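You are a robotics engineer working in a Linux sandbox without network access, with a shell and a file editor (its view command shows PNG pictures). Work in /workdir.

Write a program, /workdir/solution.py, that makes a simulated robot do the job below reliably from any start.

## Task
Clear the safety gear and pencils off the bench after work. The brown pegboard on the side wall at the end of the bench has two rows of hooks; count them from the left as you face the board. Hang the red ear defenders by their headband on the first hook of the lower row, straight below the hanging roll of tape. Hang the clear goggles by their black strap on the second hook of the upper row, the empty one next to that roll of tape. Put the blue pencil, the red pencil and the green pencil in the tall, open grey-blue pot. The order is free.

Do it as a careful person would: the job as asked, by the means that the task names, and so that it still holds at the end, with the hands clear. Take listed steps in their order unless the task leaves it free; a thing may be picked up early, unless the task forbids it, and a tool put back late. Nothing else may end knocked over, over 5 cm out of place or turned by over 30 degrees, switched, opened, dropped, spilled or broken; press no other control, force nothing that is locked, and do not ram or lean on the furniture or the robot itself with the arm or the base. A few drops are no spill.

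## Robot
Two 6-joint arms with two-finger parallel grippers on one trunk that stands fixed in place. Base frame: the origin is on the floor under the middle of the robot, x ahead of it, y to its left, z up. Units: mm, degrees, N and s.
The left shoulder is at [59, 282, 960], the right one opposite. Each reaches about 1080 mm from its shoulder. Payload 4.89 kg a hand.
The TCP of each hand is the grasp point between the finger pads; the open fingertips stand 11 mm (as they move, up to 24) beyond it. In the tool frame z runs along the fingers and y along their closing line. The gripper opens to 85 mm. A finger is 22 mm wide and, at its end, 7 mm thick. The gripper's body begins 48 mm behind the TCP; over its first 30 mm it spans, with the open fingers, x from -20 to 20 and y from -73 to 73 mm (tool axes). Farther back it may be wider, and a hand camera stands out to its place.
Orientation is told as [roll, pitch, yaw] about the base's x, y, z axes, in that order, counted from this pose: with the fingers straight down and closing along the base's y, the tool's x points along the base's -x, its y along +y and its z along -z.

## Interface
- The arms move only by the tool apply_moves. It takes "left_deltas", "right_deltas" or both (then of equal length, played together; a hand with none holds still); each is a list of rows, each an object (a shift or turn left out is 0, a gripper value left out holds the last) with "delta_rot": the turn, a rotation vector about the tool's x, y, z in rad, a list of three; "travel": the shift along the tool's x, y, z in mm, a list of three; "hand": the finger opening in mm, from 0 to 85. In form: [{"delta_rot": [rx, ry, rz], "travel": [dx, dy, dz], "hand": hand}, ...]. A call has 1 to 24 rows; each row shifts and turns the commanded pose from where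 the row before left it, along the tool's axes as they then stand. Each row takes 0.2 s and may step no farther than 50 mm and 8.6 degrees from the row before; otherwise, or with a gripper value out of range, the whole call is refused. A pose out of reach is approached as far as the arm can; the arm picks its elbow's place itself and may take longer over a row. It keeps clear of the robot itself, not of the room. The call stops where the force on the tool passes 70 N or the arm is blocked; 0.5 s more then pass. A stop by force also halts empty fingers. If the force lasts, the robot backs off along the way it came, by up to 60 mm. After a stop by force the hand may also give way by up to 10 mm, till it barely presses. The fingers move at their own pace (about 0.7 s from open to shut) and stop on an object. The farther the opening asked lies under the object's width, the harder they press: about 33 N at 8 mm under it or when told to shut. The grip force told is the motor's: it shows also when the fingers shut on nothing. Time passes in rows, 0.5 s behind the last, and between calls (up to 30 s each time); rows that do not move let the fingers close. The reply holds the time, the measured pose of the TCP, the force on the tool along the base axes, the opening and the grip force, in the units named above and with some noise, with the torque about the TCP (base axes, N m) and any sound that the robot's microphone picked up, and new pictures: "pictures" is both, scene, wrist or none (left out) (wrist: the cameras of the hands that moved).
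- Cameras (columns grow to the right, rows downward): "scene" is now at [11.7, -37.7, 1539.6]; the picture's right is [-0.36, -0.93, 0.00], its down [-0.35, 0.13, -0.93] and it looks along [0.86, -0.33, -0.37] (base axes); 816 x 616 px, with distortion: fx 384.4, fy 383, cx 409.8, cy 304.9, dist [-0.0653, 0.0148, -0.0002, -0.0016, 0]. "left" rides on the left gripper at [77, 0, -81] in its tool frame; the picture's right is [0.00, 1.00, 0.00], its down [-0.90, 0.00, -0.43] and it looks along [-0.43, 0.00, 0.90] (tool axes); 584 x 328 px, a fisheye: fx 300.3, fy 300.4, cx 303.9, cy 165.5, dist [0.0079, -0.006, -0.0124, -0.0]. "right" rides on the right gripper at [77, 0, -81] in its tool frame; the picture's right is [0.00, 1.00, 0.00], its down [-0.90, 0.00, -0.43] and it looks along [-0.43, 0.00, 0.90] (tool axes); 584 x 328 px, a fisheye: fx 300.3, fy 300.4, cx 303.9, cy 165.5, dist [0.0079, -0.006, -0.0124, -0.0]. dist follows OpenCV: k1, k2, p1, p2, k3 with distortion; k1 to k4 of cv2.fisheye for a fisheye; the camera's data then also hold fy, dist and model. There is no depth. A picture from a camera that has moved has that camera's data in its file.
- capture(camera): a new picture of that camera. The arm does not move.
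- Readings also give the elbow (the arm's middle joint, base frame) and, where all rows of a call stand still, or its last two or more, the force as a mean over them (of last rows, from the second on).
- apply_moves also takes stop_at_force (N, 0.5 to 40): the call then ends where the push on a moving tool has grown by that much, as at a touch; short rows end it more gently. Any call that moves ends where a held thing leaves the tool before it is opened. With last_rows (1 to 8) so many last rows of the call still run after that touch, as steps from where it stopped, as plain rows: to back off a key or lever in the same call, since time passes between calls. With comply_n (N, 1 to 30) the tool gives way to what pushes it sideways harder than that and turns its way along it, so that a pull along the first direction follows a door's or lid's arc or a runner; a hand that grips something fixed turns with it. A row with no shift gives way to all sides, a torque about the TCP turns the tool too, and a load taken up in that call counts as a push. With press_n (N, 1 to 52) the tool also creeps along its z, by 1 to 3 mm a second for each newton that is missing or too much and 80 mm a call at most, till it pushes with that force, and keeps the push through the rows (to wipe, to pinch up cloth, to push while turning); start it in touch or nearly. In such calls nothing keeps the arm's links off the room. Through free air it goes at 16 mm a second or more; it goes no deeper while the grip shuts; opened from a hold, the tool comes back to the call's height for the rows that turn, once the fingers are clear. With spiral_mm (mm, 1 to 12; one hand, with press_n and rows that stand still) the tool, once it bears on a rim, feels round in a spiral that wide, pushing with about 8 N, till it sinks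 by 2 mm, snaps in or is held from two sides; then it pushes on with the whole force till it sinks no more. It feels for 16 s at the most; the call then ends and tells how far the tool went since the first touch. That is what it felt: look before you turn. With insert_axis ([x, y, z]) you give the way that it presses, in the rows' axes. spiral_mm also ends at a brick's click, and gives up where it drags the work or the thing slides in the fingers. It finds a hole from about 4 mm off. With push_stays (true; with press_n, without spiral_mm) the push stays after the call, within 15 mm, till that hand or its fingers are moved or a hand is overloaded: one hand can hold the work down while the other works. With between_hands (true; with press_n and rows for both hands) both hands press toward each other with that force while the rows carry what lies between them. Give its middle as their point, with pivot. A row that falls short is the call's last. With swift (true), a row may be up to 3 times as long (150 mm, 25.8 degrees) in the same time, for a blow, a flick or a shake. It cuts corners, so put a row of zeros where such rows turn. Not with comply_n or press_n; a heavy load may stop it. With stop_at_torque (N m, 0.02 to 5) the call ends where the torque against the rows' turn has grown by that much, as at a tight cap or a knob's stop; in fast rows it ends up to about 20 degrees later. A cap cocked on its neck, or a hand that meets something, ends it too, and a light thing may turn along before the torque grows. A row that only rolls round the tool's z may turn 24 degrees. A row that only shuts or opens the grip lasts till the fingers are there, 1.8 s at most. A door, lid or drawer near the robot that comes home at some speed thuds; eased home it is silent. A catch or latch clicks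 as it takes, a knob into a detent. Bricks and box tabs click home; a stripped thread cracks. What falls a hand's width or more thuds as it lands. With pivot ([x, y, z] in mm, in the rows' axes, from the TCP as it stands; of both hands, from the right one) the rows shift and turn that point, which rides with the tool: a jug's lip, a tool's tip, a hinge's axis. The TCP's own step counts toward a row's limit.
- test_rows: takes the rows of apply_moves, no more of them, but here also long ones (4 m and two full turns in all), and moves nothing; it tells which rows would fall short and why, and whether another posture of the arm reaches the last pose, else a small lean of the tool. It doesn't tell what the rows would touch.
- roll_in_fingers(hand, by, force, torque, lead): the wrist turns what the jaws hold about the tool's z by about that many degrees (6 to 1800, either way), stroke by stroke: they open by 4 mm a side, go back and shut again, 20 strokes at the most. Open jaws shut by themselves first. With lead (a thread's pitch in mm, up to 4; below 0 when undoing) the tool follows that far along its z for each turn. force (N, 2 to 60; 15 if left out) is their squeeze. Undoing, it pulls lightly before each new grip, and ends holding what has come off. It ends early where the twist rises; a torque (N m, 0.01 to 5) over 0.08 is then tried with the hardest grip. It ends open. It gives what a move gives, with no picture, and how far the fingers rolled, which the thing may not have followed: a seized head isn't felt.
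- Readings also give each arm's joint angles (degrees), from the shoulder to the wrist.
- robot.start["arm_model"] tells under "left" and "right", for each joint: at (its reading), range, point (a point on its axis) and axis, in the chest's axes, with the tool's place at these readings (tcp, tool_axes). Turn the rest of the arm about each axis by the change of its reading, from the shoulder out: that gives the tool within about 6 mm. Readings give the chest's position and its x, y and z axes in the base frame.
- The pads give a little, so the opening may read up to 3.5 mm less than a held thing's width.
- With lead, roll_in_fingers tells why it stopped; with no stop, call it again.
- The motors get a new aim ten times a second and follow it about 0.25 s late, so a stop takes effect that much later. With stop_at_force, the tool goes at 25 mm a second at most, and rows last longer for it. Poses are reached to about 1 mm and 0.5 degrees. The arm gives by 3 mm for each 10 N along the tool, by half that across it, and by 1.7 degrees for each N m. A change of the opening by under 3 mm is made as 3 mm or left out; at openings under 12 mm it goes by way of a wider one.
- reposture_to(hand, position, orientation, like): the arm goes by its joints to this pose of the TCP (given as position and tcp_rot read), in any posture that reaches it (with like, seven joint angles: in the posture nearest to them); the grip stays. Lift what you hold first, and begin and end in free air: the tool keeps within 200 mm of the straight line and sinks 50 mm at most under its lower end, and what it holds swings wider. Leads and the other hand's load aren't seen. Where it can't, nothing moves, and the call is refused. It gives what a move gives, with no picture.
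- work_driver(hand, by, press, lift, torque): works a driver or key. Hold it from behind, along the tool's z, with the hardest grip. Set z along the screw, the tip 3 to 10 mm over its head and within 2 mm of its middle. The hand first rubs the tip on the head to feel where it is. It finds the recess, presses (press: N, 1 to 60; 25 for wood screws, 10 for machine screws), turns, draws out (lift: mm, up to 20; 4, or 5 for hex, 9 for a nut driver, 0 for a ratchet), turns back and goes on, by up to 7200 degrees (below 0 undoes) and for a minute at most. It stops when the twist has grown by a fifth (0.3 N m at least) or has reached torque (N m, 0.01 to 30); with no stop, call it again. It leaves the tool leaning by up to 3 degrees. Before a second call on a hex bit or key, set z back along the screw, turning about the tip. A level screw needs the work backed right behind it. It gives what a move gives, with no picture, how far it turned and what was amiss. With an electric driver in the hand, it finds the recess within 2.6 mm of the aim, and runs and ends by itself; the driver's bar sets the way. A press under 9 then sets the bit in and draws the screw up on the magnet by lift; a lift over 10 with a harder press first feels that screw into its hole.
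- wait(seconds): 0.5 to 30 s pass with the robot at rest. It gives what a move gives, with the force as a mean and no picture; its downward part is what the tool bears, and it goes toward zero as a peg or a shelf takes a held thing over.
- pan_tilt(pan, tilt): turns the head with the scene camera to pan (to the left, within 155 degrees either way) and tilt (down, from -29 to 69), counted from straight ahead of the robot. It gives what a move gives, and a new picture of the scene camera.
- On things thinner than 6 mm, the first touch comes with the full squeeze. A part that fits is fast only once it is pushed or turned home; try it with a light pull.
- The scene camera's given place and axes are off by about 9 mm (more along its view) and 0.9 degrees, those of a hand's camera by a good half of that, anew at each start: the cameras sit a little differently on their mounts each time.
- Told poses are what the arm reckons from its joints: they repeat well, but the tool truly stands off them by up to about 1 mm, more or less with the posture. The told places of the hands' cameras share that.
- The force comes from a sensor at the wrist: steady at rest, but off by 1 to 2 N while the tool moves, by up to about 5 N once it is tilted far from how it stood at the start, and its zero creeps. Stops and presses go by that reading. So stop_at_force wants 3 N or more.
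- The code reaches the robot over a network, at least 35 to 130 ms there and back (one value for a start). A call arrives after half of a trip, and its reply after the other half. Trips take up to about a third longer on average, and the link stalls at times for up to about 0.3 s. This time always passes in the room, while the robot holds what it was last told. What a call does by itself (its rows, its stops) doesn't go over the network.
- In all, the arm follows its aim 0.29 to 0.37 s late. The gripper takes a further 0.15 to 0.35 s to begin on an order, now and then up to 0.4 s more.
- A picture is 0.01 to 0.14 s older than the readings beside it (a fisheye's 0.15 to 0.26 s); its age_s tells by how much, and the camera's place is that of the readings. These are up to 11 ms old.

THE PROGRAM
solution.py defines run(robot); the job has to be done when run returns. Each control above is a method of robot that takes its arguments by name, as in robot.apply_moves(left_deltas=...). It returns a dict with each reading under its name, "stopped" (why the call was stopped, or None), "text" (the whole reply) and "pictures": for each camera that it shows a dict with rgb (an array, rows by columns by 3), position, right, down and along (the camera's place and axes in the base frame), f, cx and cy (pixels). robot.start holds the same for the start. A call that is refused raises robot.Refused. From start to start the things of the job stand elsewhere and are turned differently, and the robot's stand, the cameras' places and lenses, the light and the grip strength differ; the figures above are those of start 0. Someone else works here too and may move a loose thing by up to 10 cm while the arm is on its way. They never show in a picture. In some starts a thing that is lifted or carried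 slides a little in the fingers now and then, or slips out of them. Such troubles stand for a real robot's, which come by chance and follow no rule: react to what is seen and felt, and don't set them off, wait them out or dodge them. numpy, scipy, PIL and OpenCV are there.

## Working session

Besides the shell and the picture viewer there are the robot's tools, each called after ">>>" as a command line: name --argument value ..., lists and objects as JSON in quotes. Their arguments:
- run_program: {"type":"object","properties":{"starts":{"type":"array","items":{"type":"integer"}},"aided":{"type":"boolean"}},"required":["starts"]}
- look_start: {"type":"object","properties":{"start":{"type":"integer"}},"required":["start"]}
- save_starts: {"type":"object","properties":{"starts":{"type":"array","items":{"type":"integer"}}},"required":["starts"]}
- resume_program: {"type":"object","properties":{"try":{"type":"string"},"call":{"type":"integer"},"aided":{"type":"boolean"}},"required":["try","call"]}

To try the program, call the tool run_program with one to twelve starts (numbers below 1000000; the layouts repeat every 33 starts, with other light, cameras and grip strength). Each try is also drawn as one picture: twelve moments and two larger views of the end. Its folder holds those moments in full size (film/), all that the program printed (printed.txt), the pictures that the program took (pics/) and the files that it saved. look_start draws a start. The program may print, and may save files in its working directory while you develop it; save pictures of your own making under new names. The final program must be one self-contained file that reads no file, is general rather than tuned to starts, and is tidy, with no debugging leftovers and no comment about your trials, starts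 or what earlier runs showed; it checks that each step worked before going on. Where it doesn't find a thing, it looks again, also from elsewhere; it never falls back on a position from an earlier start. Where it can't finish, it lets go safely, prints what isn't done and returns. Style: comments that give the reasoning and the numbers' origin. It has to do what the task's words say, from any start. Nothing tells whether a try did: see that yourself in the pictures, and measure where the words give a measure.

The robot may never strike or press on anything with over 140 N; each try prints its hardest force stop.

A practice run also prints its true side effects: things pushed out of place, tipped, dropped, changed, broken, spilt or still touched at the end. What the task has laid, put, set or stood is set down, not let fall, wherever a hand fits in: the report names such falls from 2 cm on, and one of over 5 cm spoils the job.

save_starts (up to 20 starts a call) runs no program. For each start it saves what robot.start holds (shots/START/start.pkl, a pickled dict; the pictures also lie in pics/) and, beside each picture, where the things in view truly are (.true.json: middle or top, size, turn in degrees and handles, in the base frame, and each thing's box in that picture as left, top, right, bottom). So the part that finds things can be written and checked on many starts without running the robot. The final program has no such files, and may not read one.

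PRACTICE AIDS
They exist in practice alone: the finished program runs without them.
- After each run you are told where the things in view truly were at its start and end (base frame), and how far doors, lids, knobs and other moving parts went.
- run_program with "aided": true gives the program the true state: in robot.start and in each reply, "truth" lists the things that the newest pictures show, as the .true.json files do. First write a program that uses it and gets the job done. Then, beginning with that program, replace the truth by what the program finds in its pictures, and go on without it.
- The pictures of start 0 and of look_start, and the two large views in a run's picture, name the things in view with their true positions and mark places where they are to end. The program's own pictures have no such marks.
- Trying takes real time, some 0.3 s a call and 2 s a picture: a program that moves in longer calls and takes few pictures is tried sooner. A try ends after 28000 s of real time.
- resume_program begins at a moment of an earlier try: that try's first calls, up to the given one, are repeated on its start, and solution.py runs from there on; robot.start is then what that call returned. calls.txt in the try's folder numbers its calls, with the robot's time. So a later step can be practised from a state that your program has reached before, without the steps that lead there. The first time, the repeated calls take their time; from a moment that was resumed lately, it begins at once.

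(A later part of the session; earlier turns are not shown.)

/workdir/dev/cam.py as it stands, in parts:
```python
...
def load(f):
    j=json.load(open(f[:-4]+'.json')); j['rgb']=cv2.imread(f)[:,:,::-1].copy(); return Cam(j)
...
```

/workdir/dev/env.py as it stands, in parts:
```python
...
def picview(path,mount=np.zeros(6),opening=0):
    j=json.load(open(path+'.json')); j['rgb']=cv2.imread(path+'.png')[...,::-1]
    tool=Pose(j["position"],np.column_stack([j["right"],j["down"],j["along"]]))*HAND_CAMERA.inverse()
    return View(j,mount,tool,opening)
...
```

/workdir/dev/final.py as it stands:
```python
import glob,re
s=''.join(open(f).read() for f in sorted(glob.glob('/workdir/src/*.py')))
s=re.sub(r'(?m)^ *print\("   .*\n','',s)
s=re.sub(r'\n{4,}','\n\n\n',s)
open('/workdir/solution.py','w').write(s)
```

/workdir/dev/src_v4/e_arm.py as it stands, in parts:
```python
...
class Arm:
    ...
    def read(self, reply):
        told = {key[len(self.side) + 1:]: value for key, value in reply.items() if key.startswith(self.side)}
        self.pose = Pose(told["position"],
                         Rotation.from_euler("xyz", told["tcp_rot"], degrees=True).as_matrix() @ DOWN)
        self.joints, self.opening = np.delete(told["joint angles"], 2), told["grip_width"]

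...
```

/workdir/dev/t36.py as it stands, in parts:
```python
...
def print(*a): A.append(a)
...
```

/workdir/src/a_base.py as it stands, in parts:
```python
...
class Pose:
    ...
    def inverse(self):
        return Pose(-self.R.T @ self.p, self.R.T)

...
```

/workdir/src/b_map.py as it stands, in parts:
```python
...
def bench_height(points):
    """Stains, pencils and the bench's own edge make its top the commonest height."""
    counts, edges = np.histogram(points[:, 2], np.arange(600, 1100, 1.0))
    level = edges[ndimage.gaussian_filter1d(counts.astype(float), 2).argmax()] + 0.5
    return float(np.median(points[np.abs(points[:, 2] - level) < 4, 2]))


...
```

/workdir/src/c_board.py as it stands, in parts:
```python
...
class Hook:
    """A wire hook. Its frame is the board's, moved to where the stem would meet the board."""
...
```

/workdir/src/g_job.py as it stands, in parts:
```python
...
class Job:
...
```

View /workdir/pics/s.png

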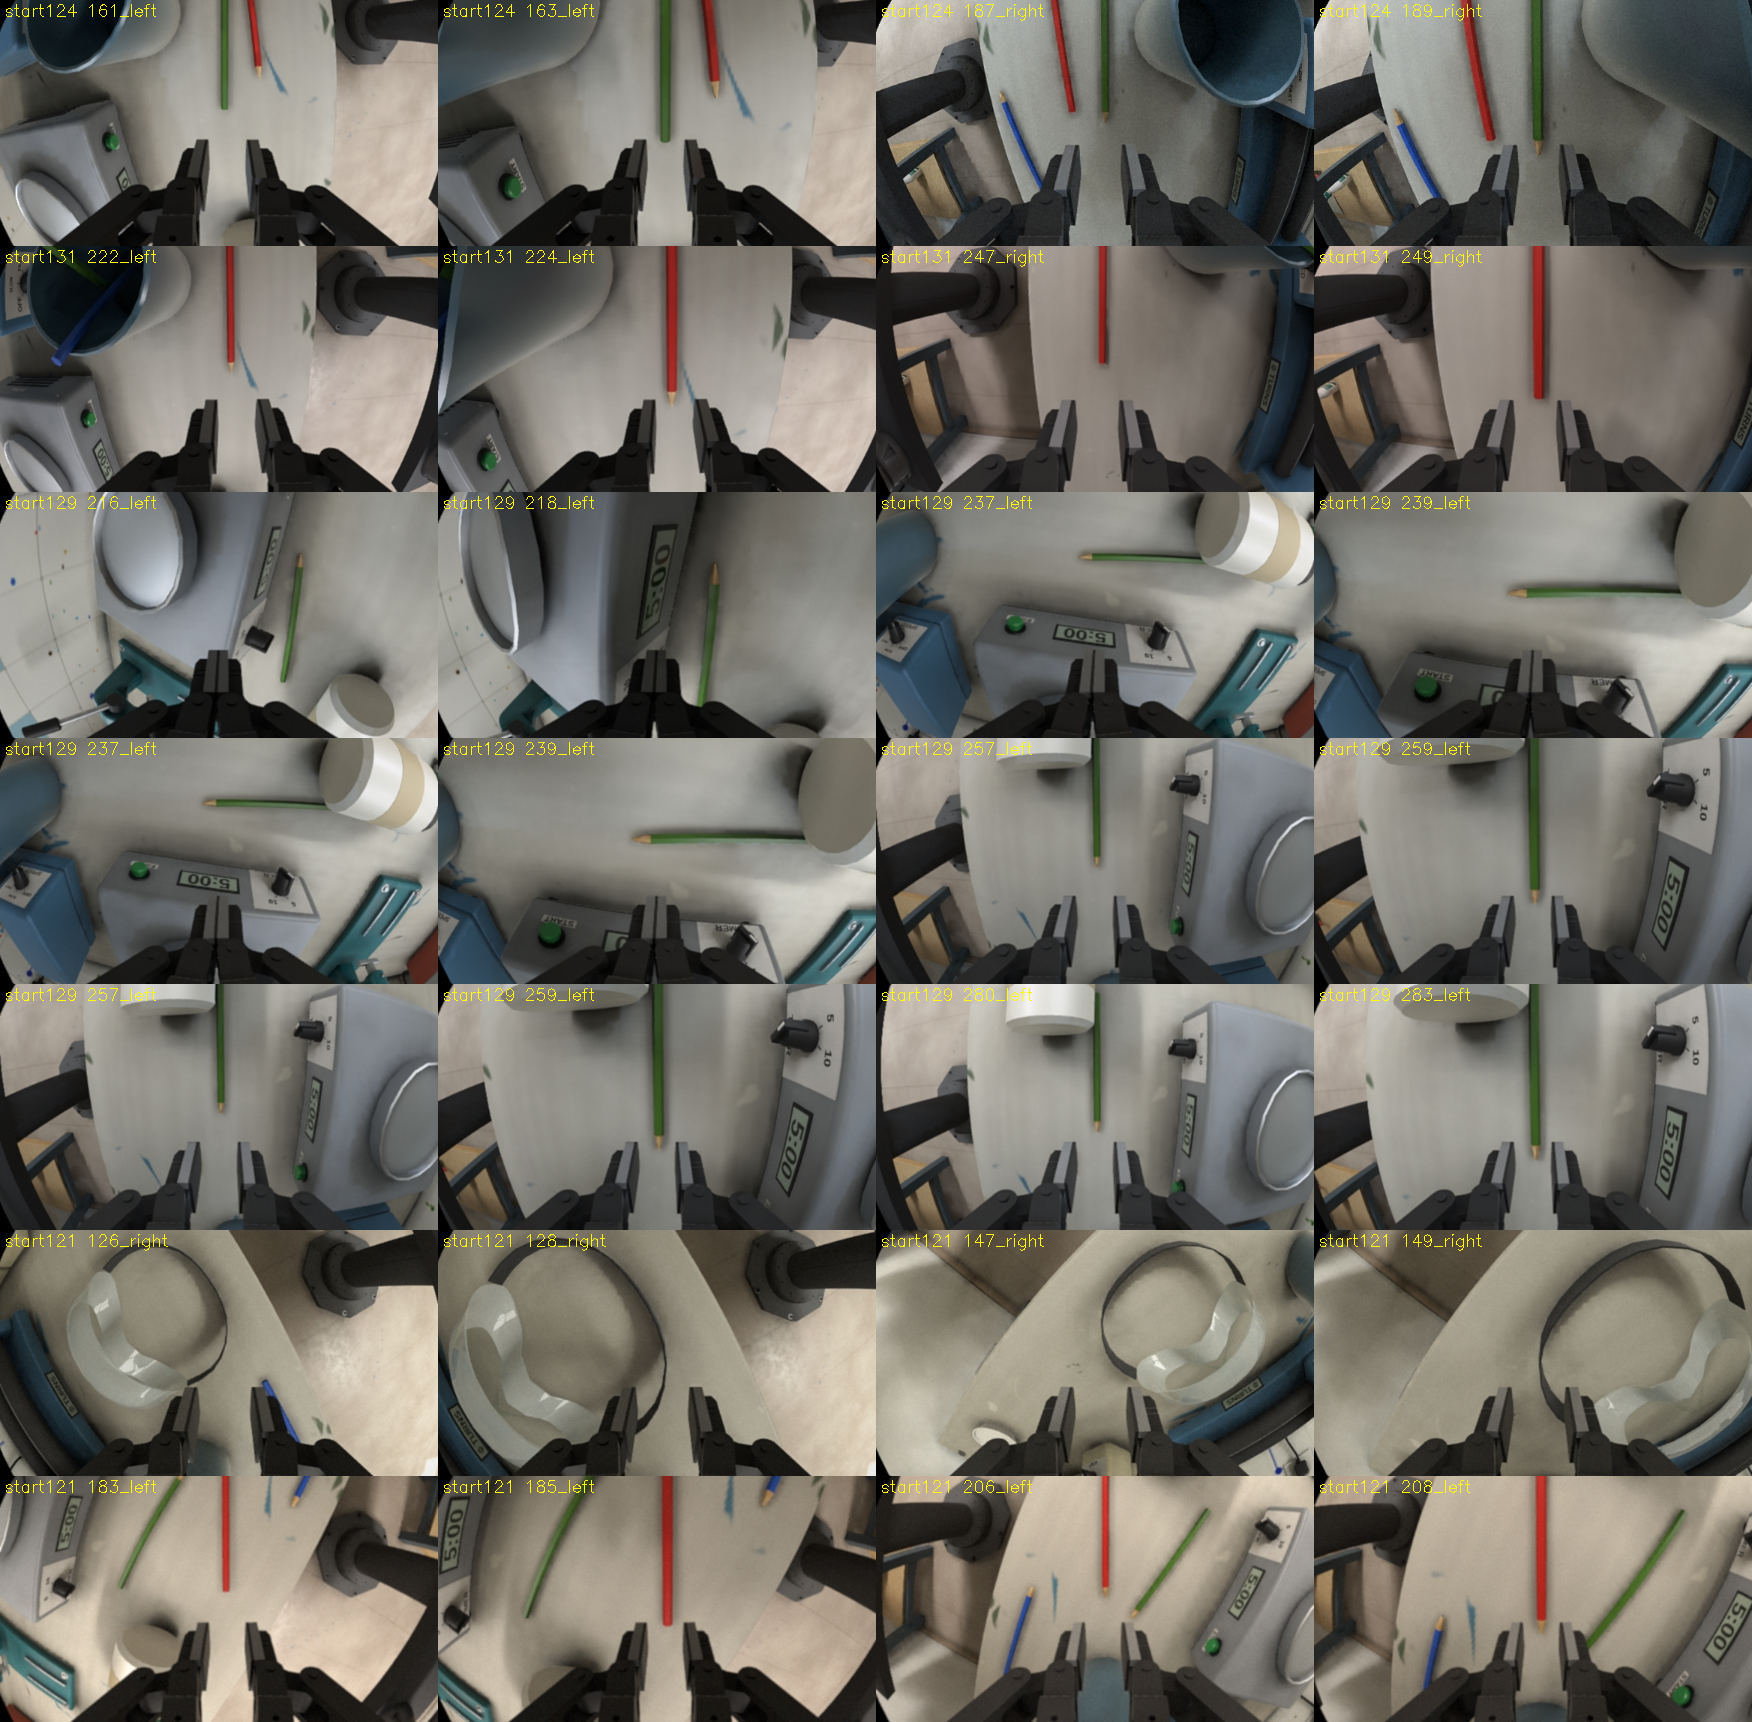

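```bash
cd /workdir && python dev/final.py && diff dev/final_020.py solution.py; awk 'length>120' solution.py | wc -l
```

```text
7a8
> import functools
253a255
> @functools.lru_cache(maxsize=2)
273c275
<     nearness = np.linspace(1 / 800, 1 / 330, 100)    # about a pixel a step at the longest baseline
---
>     nearness = np.linspace(1 / 800, 1 / 280, 130)    # about a pixel a step at the longest baseline
391c393
<     if score.max() < 0.5:
---
>     if score.max() < 1.0:    # the roll gives 1.3, the board's edge up to 0.8
686,688c688,689
<     def find(self, views, bench, low, high):
<         rough, sharp = ([blur(np.log(v.rgb + 10), sigma) for v in views] for sigma in (1.6, 0.9))
<         feet = grid(np.arange(low[0], high[0], 4), np.arange(low[1], high[1], 4), [bench])
---
>     def best_of(self, views, feet, least):
>         """Moves it to the best of the places, refined, if that scores over least."""
689a691,693
>         if not len(feet):
>             return False
>         rough, sharp = ([blur(np.log(v.rgb + 10), sigma) for v in views] for sigma in (1.6, 0.9))
695,698c699,702
<         best, top = maximise(lambda v: self.scores(views, sharp, np.r_[v, bench][None], 1.6)[0],
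<                              feet[score.argmax(), :2], np.array([2, 2]))
<         # The pot gives 0.45 to 0.9, the machines up to 0.45. A best match that lies just where the
<         # pot was is the pot, even if a hand hides part of it.
---
>         start = feet[score.argmax()]
>         best, top = maximise(lambda v: self.scores(views, sharp, np.r_[v, start[2]][None], 1.6)[0],
>                              start[:2], np.array([2, 2]))
>         # A best match that lies just where the pot was is the pot, even if a hand hides part of it.
700c704
<         there = (score.max() + top) / 2 > (0.3 if stayed else 0.5)
---
>         there = (score.max() + top) / 2 > (0.3 if stayed else least)
702c706
<             self.pose = standing_at([*best, bench, 0])
---
>             self.pose = standing_at([*best, start[2], 0])
704a709,716
>     def find(self, views, bench, low, high):
>         """From afar a blue machine can score as much as the pot, 0.55; so its rim must also show in
>         depth, as a ring. Where over half of a ring shows, nothing else scores over 0.25."""
>         feet = grid(np.arange(low[0], high[0], 4), np.arange(low[1], high[1], 4), [bench])
>         rim = [(self.RADIUS - 1.5) * heading(a) + self.HEIGHT * Z for a in range(0, 360, 15)]
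>         apart = cKDTree(stereo_points(views)).query(feet[:, None] + rim, distance_upper_bound=8)[0]
>         return self.best_of(views, feet[(apart < 8).mean(1) > 0.55], 0.4)
> 
706,707c718,720
<         foot = self.pose.p
<         return self.find(views, foot[2], foot - 120, foot + 120)
---
>         """From close by the pot scores 0.6 to 0.9, the machines up to 0.45."""
>         steps = np.arange(-120, 121, 4)
>         return self.best_of(views, self.pose.p + grid(steps, steps, [0]), 0.5)
842a856
>             score = score[45:-45, 45:-45]    # its middle lies between the corners
844c858
<             found.append((score.max(), xs[i], ys[j], yaw))
---
>             found.append((score.max(), xs[i + 45], ys[j + 45], yaw))
1148c1162
<         views = list(self.looks(arm, opening, cameras))
---
>         views = tuple(self.looks(arm, opening, cameras))
1171c1185,1186
<         return thing.find(views, self.room.bench, low, high)
---
>         # No thing's middle lies beyond the bench's front edge, which the map gives to 30 mm.
>         return thing.find(views, self.room.bench, np.maximum(low, [self.room.front - 30, -np.inf]), high)
1184c1199
<         return any(self.find(thing, *self.sweep(ys, *where)) for where in ((), (620, -72)) for ys in self.HALVES)
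---
>         return any(self.find(thing, *self.sweep(ys, *where)) for where in ((), (590, -70)) for ys in self.HALVES)
0
```

>>> run_program --starts '[163,134,146,159,162,143,161,150,138,148,154,160]' --aided false

```text
start 163: the program ran to its end; ended at 682 s after 243 calls; force stops 0; side effects: none; picture: runs/022_start163/film.png
truly, at the start (base frame, mm): ear defenders middle [722.0, -394.0, 891.0], turned -178.0 degrees; safety goggles middle [662.0, -159.0, 887.0], turned 86.0 degrees; top second tool board hook top [500.0, -778.0, 1656.0], turned -180.0 degrees; worn pencil middle [617.0, 233.0, 854.0], turned -103.0 degrees; blue brush pot middle [801.0, 7.0, 920.0], turned -101.0 degrees; worn pencil middle [608.0, 18.0, 854.0], turned -125.0 degrees; worn pencil middle [715.0, 181.0, 854.0], turned 108.0 degrees; porcelain mill jar middle [700.0, 404.0, 895.0], turned 90.0 degrees
truly, at the end (base frame, mm): safety goggles middle [503.0, -772.0, 1580.0], turned 179.0 degrees; top second tool board hook top [500.0, -778.0, 1656.0], turned -180.0 degrees; worn pencil middle [805.0, 7.0, 931.0], turned 126.0 degrees; blue brush pot middle [801.0, 7.0, 920.0], turned -101.0 degrees; worn pencil middle [793.0, -5.0, 933.0], turned 136.0 degrees; worn pencil middle [799.0, 1.0, 936.0], turned -47.0 degrees; g clamp middle [429.0, -812.0, 1377.0], turned -9.0 degrees
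truly, parts that move: three roll mill gap dial turns from 0 (shut) to 60 (open) degrees: 0 at the start, 0 to 0 on the way, 0 at the end; front jar roller turns from 0 (shut) to 360 (open) degrees: 0 at the start, 0 to 0 on the way, 0 at the end; feed roller of the mill turns from 0 (shut) to 360 (open) degrees: 0 at the start, 0 to 0 on the way, 0 at the end; back jar roller turns from 0 (shut) to 360 (open) degrees: 0 at the start, 0 to 0 on the way, 0 at the end; jar mill speed dial turns from 0 (shut) to 120 (open) degrees: 0 at the start, 0 to 0 on the way, 0 at the end; three roll mill run switch turns from -7 (shut) to 7 (open) degrees: -7 at the start, -7 to -7 on the way, -7 at the end; roller guard turns from 0 (shut) to 95 (open) degrees: -0 at the start, -0 to -0 on the way, -0 at the end; middle roller of the mill turns from 0 (shut) to 360 (open) degrees: -0 at the start, -0 to -0 on the way, -0 at the end
blue pencil: the grip has missed the blue pencil
All done.

start 134: the program ran to its end; ended at 648 s after 223 calls; force stops 0; side effects: none; picture: runs/022_start134/film.png
truly, at the start (base frame, mm): ear defenders middle [700.0, -370.0, 891.0], turned 90.0 degrees; safety goggles middle [638.0, -187.0, 887.0], turned 15.0 degrees; top second tool board hook top [501.0, -778.0, 1656.0], turned -180.0 degrees; worn pencil middle [734.0, 183.0, 854.0], turned 179.0 degrees; blue brush pot middle [803.0, 22.0, 920.0], turned 90.0 degrees; worn pencil middle [700.0, 41.0, 854.0], turned -97.0 degrees; worn pencil middle [668.0, 242.0, 854.0], turned 166.0 degrees; porcelain mill jar middle [700.0, 404.0, 895.0], turned 90.0 degrees
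truly, at the end (base frame, mm): ear defenders middle [680.0, -766.0, 1368.0], turned -171.0 degrees; safety goggles middle [500.0, -773.0, 1579.0], turned -175.0 degrees; top second tool board hook top [501.0, -778.0, 1656.0], turned -180.0 degrees; worn pencil middle [801.0, 31.0, 934.0], turned 49.0 degrees; blue brush pot middle [803.0, 22.0, 920.0], turned 90.0 degrees; worn pencil middle [814.0, 5.0, 939.0], turned 139.0 degrees; worn pencil middle [818.0, 15.0, 937.0], turned 135.0 degrees; g clamp middle [429.0, -812.0, 1377.0], turned -9.0 degrees
truly, parts that move: three roll mill gap dial turns from 0 (shut) to 60 (open) degrees: 0 at the start, 0 to 0 on the way, 0 at the end; front jar roller turns from 0 (shut) to 360 (open) degrees: 0 at the start, 0 to 0 on the way, 0 at the end; feed roller of the mill turns from 0 (shut) to 360 (open) degrees: 0 at the start, 0 to 0 on the way, 0 at the end; back jar roller turns from 0 (shut) to 360 (open) degrees: 0 at the start, 0 to 0 on the way, 0 at the end; three roll mill run switch turns from -7 (shut) to 7 (open) degrees: -7 at the start, -7 to -7 on the way, -7 at the end; roller guard turns from 0 (shut) to 95 (open) degrees: -0 at the start, -0 to -0 on the way, -0 at the end; middle roller of the mill turns from 0 (shut) to 360 (open) degrees: -0 at the start, -0 to -0 on the way, -0 at the end; sieve shaker start button slides from 0 (shut) to 4 (open) mm: -0 at the start, -0 to -0 on the way, -0 at the end
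All done.

start 146: the program ran to its end; ended at 782 s after 263 calls; force stops 0; side effects: none; picture: runs/022_start146/film.png
truly, at the start (base frame, mm): ear defenders middle [694.0, -386.0, 891.0], turned -179.0 degrees; safety goggles middle [728.0, -164.0, 887.0], turned 5.0 degrees; top second tool board hook top [501.0, -778.0, 1656.0], turned -180.0 degrees; worn pencil middle [620.0, 50.0, 854.0], turned 90.0 degrees; blue brush pot middle [752.0, 37.0, 920.0], turned -103.0 degrees; worn pencil middle [670.0, 50.0, 854.0], turned 90.0 degrees; worn pencil middle [805.0, 203.0, 854.0], turned 73.0 degrees; porcelain mill jar middle [700.0, 404.0, 895.0], turned 90.0 degrees
truly, at the end (base frame, mm): ear defenders middle [681.0, -772.0, 1368.0], turned -172.0 degrees; safety goggles middle [501.0, -777.0, 1578.0], turned 175.0 degrees; top second tool board hook top [501.0, -778.0, 1656.0], turned -180.0 degrees; worn pencil middle [756.0, 38.0, 932.0], turned -143.0 degrees; blue brush pot middle [752.0, 37.0, 920.0], turned -103.0 degrees; worn pencil middle [761.0, 30.0, 932.0], turned -141.0 degrees; worn pencil middle [744.0, 27.0, 932.0], turned 126.0 degrees; g clamp middle [429.0, -812.0, 1377.0], turned -9.0 degrees; cross screwdriver middle [195.0, -781.0, 1360.0], turned -132.0 degrees
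truly, parts that move: three roll mill gap dial turns from 0 (shut) to 60 (open) degrees: 0 at the start, 0 to 0 on the way, 0 at the end; front jar roller turns from 0 (shut) to 360 (open) degrees: 0 at the start, 0 to 0 on the way, 0 at the end; jar mill speed dial turns from 0 (shut) to 120 (open) degrees: 0 at the start, 0 to 0 on the way, 0 at the end; feed roller of the mill turns from 0 (shut) to 360 (open) degrees: 0 at the start, 0 to 0 on the way, -0 at the end; back jar roller turns from 0 (shut) to 360 (open) degrees: 0 at the start, 0 to 0 on the way, 0 at the end; three roll mill run switch turns from -7 (shut) to 7 (open) degrees: -7 at the start, -7 to -7 on the way, -7 at the end; roller guard turns from 0 (shut) to 95 (open) degrees: -0 at the start, -0 to -0 on the way, -0 at the end; middle roller of the mill turns from 0 (shut) to 360 (open) degrees: -0 at the start, -0 to -0 on the way, 0 at the end
ear defenders: not where it was last seen
All done.

start 159: the program ran to its end; ended at 1929 s after 743 calls; force stops 0; side effects: none; picture: runs/022_start159/film.png
truly, at the start (base frame, mm): ear defenders middle [682.0, -356.0, 891.0], turned 78.0 degrees; safety goggles middle [710.0, -180.0, 887.0], turned 90.0 degrees; top second tool board hook top [501.0, -778.0, 1656.0], turned -180.0 degrees; worn pencil middle [803.0, 76.0, 854.0], turned -4.0 degrees; blue brush pot middle [763.0, -28.0, 920.0], turned -176.0 degrees; worn pencil middle [616.0, 14.0, 854.0], turned 117.0 degrees; worn pencil middle [799.0, 384.0, 854.0], turned 91.0 degrees; porcelain mill jar middle [700.0, 404.0, 895.0], turned 90.0 degrees
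truly, at the end (base frame, mm): ear defenders middle [678.0, -769.0, 1369.0], turned -173.0 degrees; safety goggles middle [501.0, -771.0, 1580.0], turned -174.0 degrees; top second tool board hook top [501.0, -778.0, 1656.0], turned -180.0 degrees; worn pencil middle [772.0, -30.0, 932.0], turned -122.0 degrees; blue brush pot middle [763.0, -28.0, 920.0], turned -176.0 degrees; worn pencil middle [781.0, -37.0, 939.0], turned -63.0 degrees; worn pencil middle [761.0, -35.0, 934.0], turned -56.0 degrees; g clamp middle [429.0, -812.0, 1377.0], turned -9.0 degrees
truly, parts that move: three roll mill gap dial turns from 0 (shut) to 60 (open) degrees: 0 at the start, 0 to 0 on the way, 0 at the end; front jar roller turns from 0 (shut) to 360 (open) degrees: 0 at the start, 0 to 0 on the way, 0 at the end; feed roller of the mill turns from 0 (shut) to 360 (open) degrees: 0 at the start, 0 to 0 on the way, 0 at the end; back jar roller turns from 0 (shut) to 360 (open) degrees: 0 at the start, 0 to 0 on the way, 0 at the end; three roll mill run switch turns from -7 (shut) to 7 (open) degrees: -7 at the start, -7 to -7 on the way, -7 at the end; roller guard turns from 0 (shut) to 95 (open) degrees: -0 at the start, -0 to -0 on the way, -0 at the end; middle roller of the mill turns from 0 (shut) to 360 (open) degrees: -0 at the start, -0 to -0 on the way, -0 at the end; sieve shaker start button slides from 0 (shut) to 4 (open) mm: -0 at the start, -0 to -0 on the way, -0 at the end
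green pencil: no clear way to the green pencil
green pencil: no clear way to the green pencil
green pencil: no clear way to the green pencil
green pencil: no clear way to the green pencil
green pencil: no clear way to the green pencil
green pencil: no clear way to the green pencil
green pencil: no clear way to the green pencil
All done.

start 162: the program ran to its end; ended at 710 s after 248 calls; force stops 0; side effects: none; picture: runs/022_start162/film.png
truly, at the start (base frame, mm): ear defenders middle [700.0, -470.0, 891.0], turned 90.0 degrees; bottom left tool board hook top [678.0, -878.0, 1453.0], turned -180.0 degrees; safety goggles middle [710.0, -280.0, 887.0], turned 90.0 degrees; top second tool board hook top [501.0, -878.0, 1656.0], turned -180.0 degrees; worn pencil middle [729.0, 136.0, 854.0], turned -105.0 degrees; blue brush pot middle [780.0, -109.0, 920.0], turned 18.0 degrees; worn pencil middle [621.0, 20.0, 854.0], turned -81.0 degrees; worn pencil middle [812.0, 216.0, 854.0], turned -78.0 degrees; porcelain mill jar middle [700.0, 304.0, 895.0], turned 90.0 degrees; open ended tube middle [679.0, 430.0, 862.0], turned 0.0 degrees
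truly, at the end (base frame, mm): ear defenders middle [681.0, -863.0, 1369.0], turned -174.0 degrees; safety goggles middle [501.0, -872.0, 1579.0], turned 179.0 degrees; top second tool board hook top [501.0, -878.0, 1656.0], turned -180.0 degrees; worn pencil middle [783.0, -127.0, 938.0], turned -42.0 degrees; blue brush pot middle [780.0, -109.0, 920.0], turned 18.0 degrees; worn pencil middle [788.0, -105.0, 932.0], turned 132.0 degrees; worn pencil middle [790.0, -123.0, 938.0], turned 139.0 degrees
truly, parts that move: jar mill speed dial turns from 0 (shut) to 120 (open) degrees: 0 at the start, 0 to 0 on the way, 0 at the end; front jar roller turns from 0 (shut) to 360 (open) degrees: 0 at the start, 0 to 0 on the way, 0 at the end; three roll mill gap dial turns from 0 (shut) to 60 (open) degrees: 0 at the start, 0 to 0 on the way, 0 at the end; back jar roller turns from 0 (shut) to 360 (open) degrees: 0 at the start, 0 to 0 on the way, 0 at the end; sieve shaker start button slides from 0 (shut) to 4 (open) mm: -0 at the start, -0 to -0 on the way, -0 at the end; feed roller of the mill turns from 0 (shut) to 360 (open) degrees: 0 at the start, 0 to 0 on the way, 0 at the end; roller guard turns from 0 (shut) to 95 (open) degrees: -0 at the start, -0 to -0 on the way, -0 at the end; middle roller of the mill turns from 0 (shut) to 360 (open) degrees: -0 at the start, -0 to -0 on the way, -0 at the end
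green pencil: not where it was last seen
green pencil: the left arm was stopped: stopped in row 8 (left hand): the held thing left the tool; the commanded pose is now the measured one
All done.

start 143: the program did not end by itself; ended at 76 s after 38 calls; force stops 0; side effects: none; picture: runs/022_start143/film.png
truly, at the start (base frame, mm): ear defenders middle [725.0, -440.0, 891.0], turned 34.0 degrees; safety goggles middle [710.0, -215.0, 887.0], turned 81.0 degrees; top second tool board hook top [551.0, -828.0, 1656.0], turned -180.0 degrees; worn pencil middle [661.0, 25.0, 854.0], turned -99.0 degrees; blue brush pot middle [830.0, -50.0, 920.0], turned 90.0 degrees; worn pencil middle [734.0, 17.0, 854.0], turned 108.0 degrees; worn pencil middle [770.0, 259.0, 854.0], turned 4.0 degrees; porcelain mill jar middle [750.0, 354.0, 895.0], turned 90.0 degrees
truly, at the end (base frame, mm): ear defenders middle [725.0, -440.0, 891.0], turned 34.0 degrees; bottom left tool board hook top [728.0, -828.0, 1453.0], turned -180.0 degrees; safety goggles middle [710.0, -215.0, 887.0], turned 81.0 degrees; top second tool board hook top [551.0, -828.0, 1656.0], turned -180.0 degrees; worn pencil middle [661.0, 25.0, 854.0], turned -99.0 degrees; blue brush pot middle [830.0, -50.0, 920.0], turned 90.0 degrees; worn pencil middle [734.0, 17.0, 854.0], turned 108.0 degrees; worn pencil middle [770.0, 259.0, 854.0], turned 4.0 degrees
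truly, parts that move: three roll mill gap dial turns from 0 (shut) to 60 (open) degrees: 0 at the start, 0 to 0 on the way, 0 at the end; front jar roller turns from 0 (shut) to 360 (open) degrees: 0 at the start, 0 to 0 on the way, 0 at the end; feed roller of the mill turns from 0 (shut) to 360 (open) degrees: 0 at the start, 0 to 0 on the way, 0 at the end; sieve shaker timer dial turns from 0 (shut) to 60 (open) degrees: 0 at the start, 0 to 0 on the way, 0 at the end; sieve shaker start button slides from 0 (shut) to 4 (open) mm: -0 at the start, -0 to -0 on the way, -0 at the end; shaker deck slides from -4 (shut) to 4 (open) mm: 0 at the start, 0 to 0 on the way, 0 at the end

start 161: the program ran to its end; ended at 681 s after 228 calls; force stops 0; side effects: none; picture: runs/022_start161/film.png
truly, at the start (base frame, mm): ear defenders middle [700.0, -370.0, 891.0], turned 90.0 degrees; safety goggles middle [771.0, -178.0, 887.0], turned 2.0 degrees; top second tool board hook top [501.0, -778.0, 1656.0], turned -180.0 degrees; worn pencil middle [633.0, 275.0, 854.0], turned -174.0 degrees; blue brush pot middle [778.0, -8.0, 920.0], turned 143.0 degrees; worn pencil middle [695.0, 158.0, 854.0], turned -69.0 degrees; worn pencil middle [610.0, 139.0, 854.0], turned -108.0 degrees; porcelain mill jar middle [700.0, 404.0, 895.0], turned 90.0 degrees
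truly, at the end (base frame, mm): ear defenders middle [679.0, -769.0, 1369.0], turned -170.0 degrees; safety goggles middle [499.0, -771.0, 1579.0], turned -163.0 degrees; top second tool board hook top [501.0, -778.0, 1656.0], turned -180.0 degrees; worn pencil middle [778.0, 11.0, 940.0], turned 74.0 degrees; blue brush pot middle [778.0, -8.0, 920.0], turned 143.0 degrees; worn pencil middle [778.0, -29.0, 936.0], turned 156.0 degrees; worn pencil middle [789.0, -2.0, 932.0], turned 130.0 degrees; g clamp middle [429.0, -812.0, 1377.0], turned -9.0 degrees
truly, parts that move: three roll mill gap dial turns from 0 (shut) to 60 (open) degrees: 0 at the start, 0 to 0 on the way, 0 at the end; front jar roller turns from 0 (shut) to 360 (open) degrees: 0 at the start, 0 to 0 on the way, 0 at the end; feed roller of the mill turns from 0 (shut) to 360 (open) degrees: 0 at the start, 0 to 0 on the way, 0 at the end; back jar roller turns from 0 (shut) to 360 (open) degrees: 0 at the start, 0 to 0 on the way, 0 at the end; three roll mill run switch turns from -7 (shut) to 7 (open) degrees: -7 at the start, -7 to -7 on the way, -7 at the end; roller guard turns from 0 (shut) to 95 (open) degrees: -0 at the start, -0 to -0 on the way, -0 at the end; middle roller of the mill turns from 0 (shut) to 360 (open) degrees: -0 at the start, -0 to -0 on the way, -0 at the end; sieve shaker start button slides from 0 (shut) to 4 (open) mm: -0 at the start, -0 to -0 on the way, -0 at the end
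All done.

start 150: the program did not end by itself; ended at 78 s after 38 calls; force stops 0; side effects: none; picture: runs/022_start150/film.png
truly, at the start (base frame, mm): ear defenders middle [750.0, -370.0, 891.0], turned 90.0 degrees; safety goggles middle [790.0, -186.0, 887.0], turned -167.0 degrees; top second tool board hook top [551.0, -778.0, 1656.0], turned -180.0 degrees; worn pencil middle [647.0, 173.0, 854.0], turned -112.0 degrees; blue brush pot middle [824.0, 84.0, 920.0], turned 13.0 degrees; worn pencil middle [728.0, 114.0, 854.0], turned 87.0 degrees; worn pencil middle [714.0, 305.0, 854.0], turned 5.0 degrees; porcelain mill jar middle [750.0, 404.0, 895.0], turned 90.0 degrees
truly, at the end (base frame, mm): ear defenders middle [750.0, -370.0, 891.0], turned 90.0 degrees; bottom left tool board hook top [728.0, -778.0, 1453.0], turned -180.0 degrees; safety goggles middle [790.0, -186.0, 887.0], turned -167.0 degrees; top second tool board hook top [551.0, -778.0, 1656.0], turned -180.0 degrees; worn pencil middle [647.0, 173.0, 854.0], turned -112.0 degrees; blue brush pot middle [824.0, 84.0, 920.0], turned 13.0 degrees; worn pencil middle [728.0, 114.0, 854.0], turned 87.0 degrees; worn pencil middle [714.0, 305.0, 854.0], turned 5.0 degrees
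truly, parts that move: three roll mill gap dial turns from 0 (shut) to 60 (open) degrees: 0 at the start, 0 to 0 on the way, 0 at the end; front jar roller turns from 0 (shut) to 360 (open) degrees: 0 at the start, 0 to 0 on the way, 0 at the end; jar mill speed dial turns from 0 (shut) to 120 (open) degrees: 0 at the start, 0 to 0 on the way, 0 at the end; feed roller of the mill turns from 0 (shut) to 360 (open) degrees: 0 at the start, 0 to 0 on the way, 0 at the end; three roll mill run switch turns from -7 (shut) to 7 (open) degrees: -7 at the start, -7 to -7 on the way, -7 at the end; roller guard turns from 0 (shut) to 95 (open) degrees: -0 at the start, -0 to -0 on the way, -0 at the end; sieve shaker start button slides from 0 (shut) to 4 (open) mm: -0 at the start, -0 to -0 on the way, -0 at the end; sieve shaker timer dial turns from 0 (shut) to 60 (open) degrees: 0 at the start, 0 to 0 on the way, 0 at the end

start 138: the program did not end by itself; ended at 72 s after 38 calls; force stops 0; side effects: none; picture: runs/022_start138/film.png
truly, at the start (base frame, mm): ear defenders middle [750.0, -370.0, 891.0], turned 90.0 degrees; safety goggles middle [739.0, -154.0, 887.0], turned -82.0 degrees; top second tool board hook top [551.0, -778.0, 1656.0], turned -180.0 degrees; worn pencil middle [661.0, 187.0, 854.0], turned -109.0 degrees; blue brush pot middle [839.0, 31.0, 920.0], turned 71.0 degrees; worn pencil middle [743.0, 98.0, 854.0], turned 84.0 degrees; worn pencil middle [795.0, 269.0, 854.0], turned -171.0 degrees; porcelain mill jar middle [750.0, 404.0, 895.0], turned 90.0 degrees
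truly, at the end (base frame, mm): ear defenders middle [750.0, -370.0, 891.0], turned 90.0 degrees; bottom left tool board hook top [728.0, -778.0, 1453.0], turned -180.0 degrees; safety goggles middle [739.0, -154.0, 887.0], turned -82.0 degrees; top second tool board hook top [551.0, -778.0, 1656.0], turned -180.0 degrees; worn pencil middle [661.0, 187.0, 854.0], turned -109.0 degrees; blue brush pot middle [839.0, 31.0, 920.0], turned 71.0 degrees; worn pencil middle [743.0, 98.0, 854.0], turned 84.0 degrees; worn pencil middle [795.0, 269.0, 854.0], turned -171.0 degrees
truly, parts that move: three roll mill gap dial turns from 0 (shut) to 60 (open) degrees: 0 at the start, 0 to 0 on the way, 0 at the end; front jar roller turns from 0 (shut) to 360 (open) degrees: 0 at the start, 0 to 0 on the way, 0 at the end; feed roller of the mill turns from 0 (shut) to 360 (open) degrees: 0 at the start, 0 to 0 on the way, 0 at the end; three roll mill run switch turns from -7 (shut) to 7 (open) degrees: -7 at the start, -7 to -7 on the way, -7 at the end; roller guard turns from 0 (shut) to 95 (open) degrees: -0 at the start, -0 to -0 on the way, -0 at the end; sieve shaker start button slides from 0 (shut) to 4 (open) mm: -0 at the start, -0 to -0 on the way, -0 at the end; sieve shaker timer dial turns from 0 (shut) to 60 (open) degrees: 0 at the start, 0 to 0 on the way, 0 at the end; shaker deck slides from -4 (shut) to 4 (open) mm: 0 at the start, 0 to 0 on the way, 0 at the end

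start 148: the program ran to its end; ended at 724 s after 243 calls; force stops 0; side effects: none; picture: runs/022_start148/film.png
truly, at the start (base frame, mm): ear defenders middle [667.0, -407.0, 891.0], turned 74.0 degrees; safety goggles middle [702.0, -190.0, 887.0], turned -165.0 degrees; top second tool board hook top [501.0, -778.0, 1656.0], turned -180.0 degrees; worn pencil middle [590.0, 43.0, 854.0], turned 99.0 degrees; blue brush pot middle [697.0, 212.0, 920.0], turned 75.0 degrees; worn pencil middle [763.0, 111.0, 854.0], turned -180.0 degrees; worn pencil middle [588.0, 304.0, 854.0], turned -78.0 degrees; porcelain mill jar middle [700.0, 404.0, 895.0], turned 90.0 degrees
truly, at the end (base frame, mm): ear defenders middle [680.0, -766.0, 1368.0], turned -172.0 degrees; safety goggles middle [500.0, -768.0, 1579.0], turned -180.0 degrees; top second tool board hook top [501.0, -778.0, 1656.0], turned -180.0 degrees; worn pencil middle [705.0, 219.0, 934.0], turned -106.0 degrees; blue brush pot middle [697.0, 212.0, 920.0], turned 75.0 degrees; worn pencil middle [700.0, 203.0, 935.0], turned -48.0 degrees; worn pencil middle [720.0, 211.0, 938.0], turned 128.0 degrees; g clamp middle [429.0, -812.0, 1377.0], turned -9.0 degrees
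truly, parts that move: three roll mill gap dial turns from 0 (shut) to 60 (open) degrees: 0 at the start, 0 to 0 on the way, 0 at the end; front jar roller turns from 0 (shut) to 360 (open) degrees: 0 at the start, 0 to 0 on the way, 0 at the end; jar mill speed dial turns from 0 (shut) to 120 (open) degrees: 0 at the start, 0 to 0 on the way, 0 at the end; feed roller of the mill turns from 0 (shut) to 360 (open) degrees: 0 at the start, 0 to 0 on the way, 0 at the end; back jar roller turns from 0 (shut) to 360 (open) degrees: 0 at the start, 0 to 0 on the way, 0 at the end; three roll mill run switch turns from -7 (shut) to 7 (open) degrees: -7 at the start, -7 to -7 on the way, -7 at the end; roller guard turns from 0 (shut) to 95 (open) degrees: -0 at the start, -0 to -0 on the way, -0 at the end; middle roller of the mill turns from 0 (shut) to 360 (open) degrees: -0 at the start, -0 to -0 on the way, -0 at the end
All done.

start 154: the program ran to its end; ended at 649 s after 223 calls; force stops 0; side effects: none; picture: runs/022_start154/film.png
truly, at the start (base frame, mm): ear defenders middle [700.0, -370.0, 891.0], turned 90.0 degrees; safety goggles middle [695.0, -166.0, 887.0], turned 96.0 degrees; top second tool board hook top [501.0, -778.0, 1656.0], turned -180.0 degrees; worn pencil middle [620.0, 50.0, 854.0], turned 90.0 degrees; blue brush pot middle [764.0, 32.0, 920.0], turned -89.0 degrees; worn pencil middle [683.0, 178.0, 854.0], turned -65.0 degrees; worn pencil middle [762.0, 224.0, 854.0], turned -98.0 degrees; porcelain mill jar middle [700.0, 404.0, 895.0], turned 90.0 degrees
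truly, at the end (base frame, mm): ear defenders middle [680.0, -770.0, 1368.0], turned -170.0 degrees; safety goggles middle [501.0, -771.0, 1579.0], turned 177.0 degrees; top second tool board hook top [501.0, -778.0, 1656.0], turned -180.0 degrees; worn pencil middle [775.0, 28.0, 932.0], turned -124.0 degrees; blue brush pot middle [764.0, 32.0, 920.0], turned -89.0 degrees; worn pencil middle [784.0, 25.0, 938.0], turned 121.0 degrees; worn pencil middle [767.0, 15.0, 939.0], turned -60.0 degrees; g clamp middle [429.0, -812.0, 1377.0], turned -9.0 degrees
truly, parts that move: three roll mill gap dial turns from 0 (shut) to 60 (open) degrees: 0 at the start, 0 to 0 on the way, 0 at the end; front jar roller turns from 0 (shut) to 360 (open) degrees: 0 at the start, 0 to 0 on the way, 0 at the end; jar mill speed dial turns from 0 (shut) to 120 (open) degrees: 0 at the start, 0 to 0 on the way, 0 at the end; feed roller of the mill turns from 0 (shut) to 360 (open) degrees: 0 at the start, 0 to 0 on the way, 0 at the end; back jar roller turns from 0 (shut) to 360 (open) degrees: 0 at the start, 0 to 0 on the way, 0 at the end; three roll mill run switch turns from -7 (shut) to 7 (open) degrees: -7 at the start, -7 to -7 on the way, -7 at the end; roller guard turns from 0 (shut) to 95 (open) degrees: -0 at the start, -0 to -0 on the way, -0 at the end; middle roller of the mill turns from 0 (shut) to 360 (open) degrees: -0 at the start, -0 to -0 on the way, -0 at the end
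All done.

start 160: the program ran to its end; ended at 727 s after 259 calls; force stops 0; side effects: none; picture: runs/022_start160/film.png
truly, at the start (base frame, mm): ear defenders middle [714.0, -388.0, 891.0], turned 15.0 degrees; safety goggles middle [675.0, -155.0, 887.0], turned 105.0 degrees; top second tool board hook top [501.0, -778.0, 1656.0], turned -180.0 degrees; worn pencil middle [589.0, 134.0, 854.0], turned -106.0 degrees; blue brush pot middle [771.0, 74.0, 920.0], turned 89.0 degrees; worn pencil middle [670.0, 50.0, 854.0], turned 90.0 degrees; worn pencil middle [734.0, 277.0, 854.0], turned 151.0 degrees; porcelain mill jar middle [700.0, 404.0, 895.0], turned 90.0 degrees
truly, at the end (base frame, mm): ear defenders middle [680.0, -774.0, 1368.0], turned -170.0 degrees; safety goggles middle [502.0, -776.0, 1579.0], turned -179.0 degrees; top second tool board hook top [501.0, -778.0, 1656.0], turned -180.0 degrees; worn pencil middle [792.0, 79.0, 937.0], turned 139.0 degrees; blue brush pot middle [771.0, 74.0, 920.0], turned 88.0 degrees; worn pencil middle [771.0, 87.0, 936.0], turned -91.0 degrees; worn pencil middle [770.0, 67.0, 931.0], turned 154.0 degrees; g clamp middle [429.0, -812.0, 1377.0], turned -9.0 degrees
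truly, parts that move: three roll mill gap dial turns from 0 (shut) to 60 (open) degrees: 0 at the start, 0 to 0 on the way, 0 at the end; front jar roller turns from 0 (shut) to 360 (open) degrees: 0 at the start, 0 to 0 on the way, 0 at the end; jar mill speed dial turns from 0 (shut) to 120 (open) degrees: 0 at the start, 0 to 0 on the way, 0 at the end; feed roller of the mill turns from 0 (shut) to 360 (open) degrees: 0 at the start, 0 to 0 on the way, 0 at the end; back jar roller turns from 0 (shut) to 360 (open) degrees: 0 at the start, 0 to 0 on the way, 0 at the end; three roll mill run switch turns from -7 (shut) to 7 (open) degrees: -7 at the start, -7 to -7 on the way, -7 at the end; roller guard turns from 0 (shut) to 95 (open) degrees: -0 at the start, -0 to -0 on the way, -0 at the end; middle roller of the mill turns from 0 (shut) to 360 (open) degrees: -0 at the start, -0 to -0 on the way, -0 at the end
green pencil: the left arm was stopped: stopped in row 5 (left hand): the held thing left the tool; the commanded pose is now the measured one
green pencil: the left arm was stopped: stopped in row 9 (left hand): the held thing left the tool; the commanded pose is now the measured one
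All done.
```

```bash
cd /workdir; for s in 143 150 138; do echo == $s; ls runs/022_start$s; cat runs/022_start$s/printed.txt; tail -2 runs/022_start$s/calls.txt; done; free -m; nproc; dmesg 2>/dev/null | tail -8; cat /sys/fs/cgroup/memory.max /sys/fs/cgroup/memory.events /sys/fs/cgroup/memory.peak 2>/dev/null; ulimit -a | grep -E "memory|cpu"; ls -la --time-style=full-iso runs/022_start*/printed.txt | cut -c30-
```

```text
== 143
calls.txt
film
film.png
pics
printed.txt
solution.py
37 75.2 s apply_moves
38 76.2 s apply_moves
== 150
calls.txt
film
film.png
pics
printed.txt
solution.py
37 77.0 s apply_moves
38 78.0 s apply_moves
== 138
calls.txt
film
film.png
pics
printed.txt
solution.py
37 71.4 s apply_moves
38 72.2 s apply_moves
               total        used        free      shared  buff/cache   available
Mem:            3984         358        3647          13         204        3625
Swap:              0           0           0
2
max locked memory           (kbytes, -l) 8192
max memory size             (kbytes, -m) unlimited
cpu time                   (seconds, -t) unlimited
virtual memory              (kbytes, -v) unlimited
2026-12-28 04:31:03.330153202 +0000 runs/022_start134/printed.txt
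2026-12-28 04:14:52.703449117 +0000 runs/022_start138/printed.txt
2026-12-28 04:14:54.418028544 +0000 runs/022_start143/printed.txt
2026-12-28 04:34:22.868462257 +0000 runs/022_start146/printed.txt
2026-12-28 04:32:35.183070113 +0000 runs/022_start148/printed.txt
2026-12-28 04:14:53.557841651 +0000 runs/022_start150/printed.txt
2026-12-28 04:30:38.478073676 +0000 runs/022_start154/printed.txt
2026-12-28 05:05:04.487659199 +0000 runs/022_start159/printed.txt
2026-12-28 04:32:18.239522975 +0000 runs/022_start160/printed.txt
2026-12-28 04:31:27.702748220 +0000 runs/022_start161/printed.txt
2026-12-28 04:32:10.148665929 +0000 runs/022_start162/printed.txt
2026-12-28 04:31:43.018643312 +0000 runs/022_start163/printed.txt
```

```bash
cd /workdir && cat > dev/t54.py <<'EOF'
exec(open('/workdir/dev/surveys.py').read().split("if __name__")[0])
import tracemalloc,resource,io,contextlib
class FR:
    def __init__(s,st): s.start=st
def peak(name,f,*a):
    tracemalloc.start(); t=time.time()
    with contextlib.redirect_stdout(io.StringIO()): r=f(*a)
    print(f'{name:14s} peak {tracemalloc.get_traced_memory()[1]/1e6:.0f} MB {time.time()-t:.1f}s rss {resource.getrusage(0).ru_maxrss/1e3:.0f}'); tracemalloc.stop(); return r
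print('base',resource.getrusage(0).ru_maxrss/1e3)
run='022_start159'; H,M,names=peak('calibrate',survey_views,run); d=f'/workdir/runs/{run}/pics/'
J=Job(FR(pickle.load(open(f'/workdir/shots/27/start.pkl','rb')))); room=J.room
P=np.vstack([peak('stereo',stereo_points,v) for v in H]); room.bench=bench_height(P); room.front=np.percentile(P[np.abs(P[:,2]-room.bench)<4,0],5); print(len(P),P.mean(0))
halves=[(v,(520, min(ys) - 175), (980, max(ys) + 130)) for v,ys in zip(H,Job.HALVES)]
for t in room.things: peak(t.name,J.find,t,*halves[t in J.hooks])
room.fixed=peak('map',standing_obstacles,P,room.bench,[t.pose(t.points) for t in room.things])
V=[picview(d+n,M['right'],85) for n in names[17:31]]; far=V[:3]
board=peak('board',find_board,far); tape=peak('tape',find_tape,far,board); hook=Hook((-10.5,10.5))
rough,_=peak('hook',hook.search,far,board,tape+(-15,0,-280),tape+(15,0,-90),3); m=board.inverse()(rough.p); peak('hook near',hook.search,V[3:8],board,m-[28,12,28],m+[28,12,28],2)
pickle.dump((P,room.fixed,room.bench,room.front,[(t.pose.p,t.pose.R) for t in room.things],(board.p,board.R)),open('/tmp/s159.pkl','wb'))
EOF
python dev/t54.py
```

```text
base 96.428
calibrate      peak 97 MB 0.6s rss 204
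stereo         peak 624 MB 10.9s rss 790
stereo         peak 622 MB 12.8s rss 808
489650 [810.52481962 -33.60206422 898.41843094]
ear defenders  peak 25 MB 1.2s rss 808
goggles        peak 25 MB 1.2s rss 808
pot            peak 39 MB 1.1s rss 808
blue pencil    peak 44 MB 0.9s rss 808
red pencil     peak 44 MB 0.7s rss 808
green pencil   peak 44 MB 0.8s rss 808
map            peak 259 MB 0.9s rss 808
board          peak 7 MB 2.0s rss 808
tape           peak 123 MB 0.7s rss 808
hook           peak 7 MB 0.7s rss 808
hook near      peak 33 MB 1.2s rss 808
```

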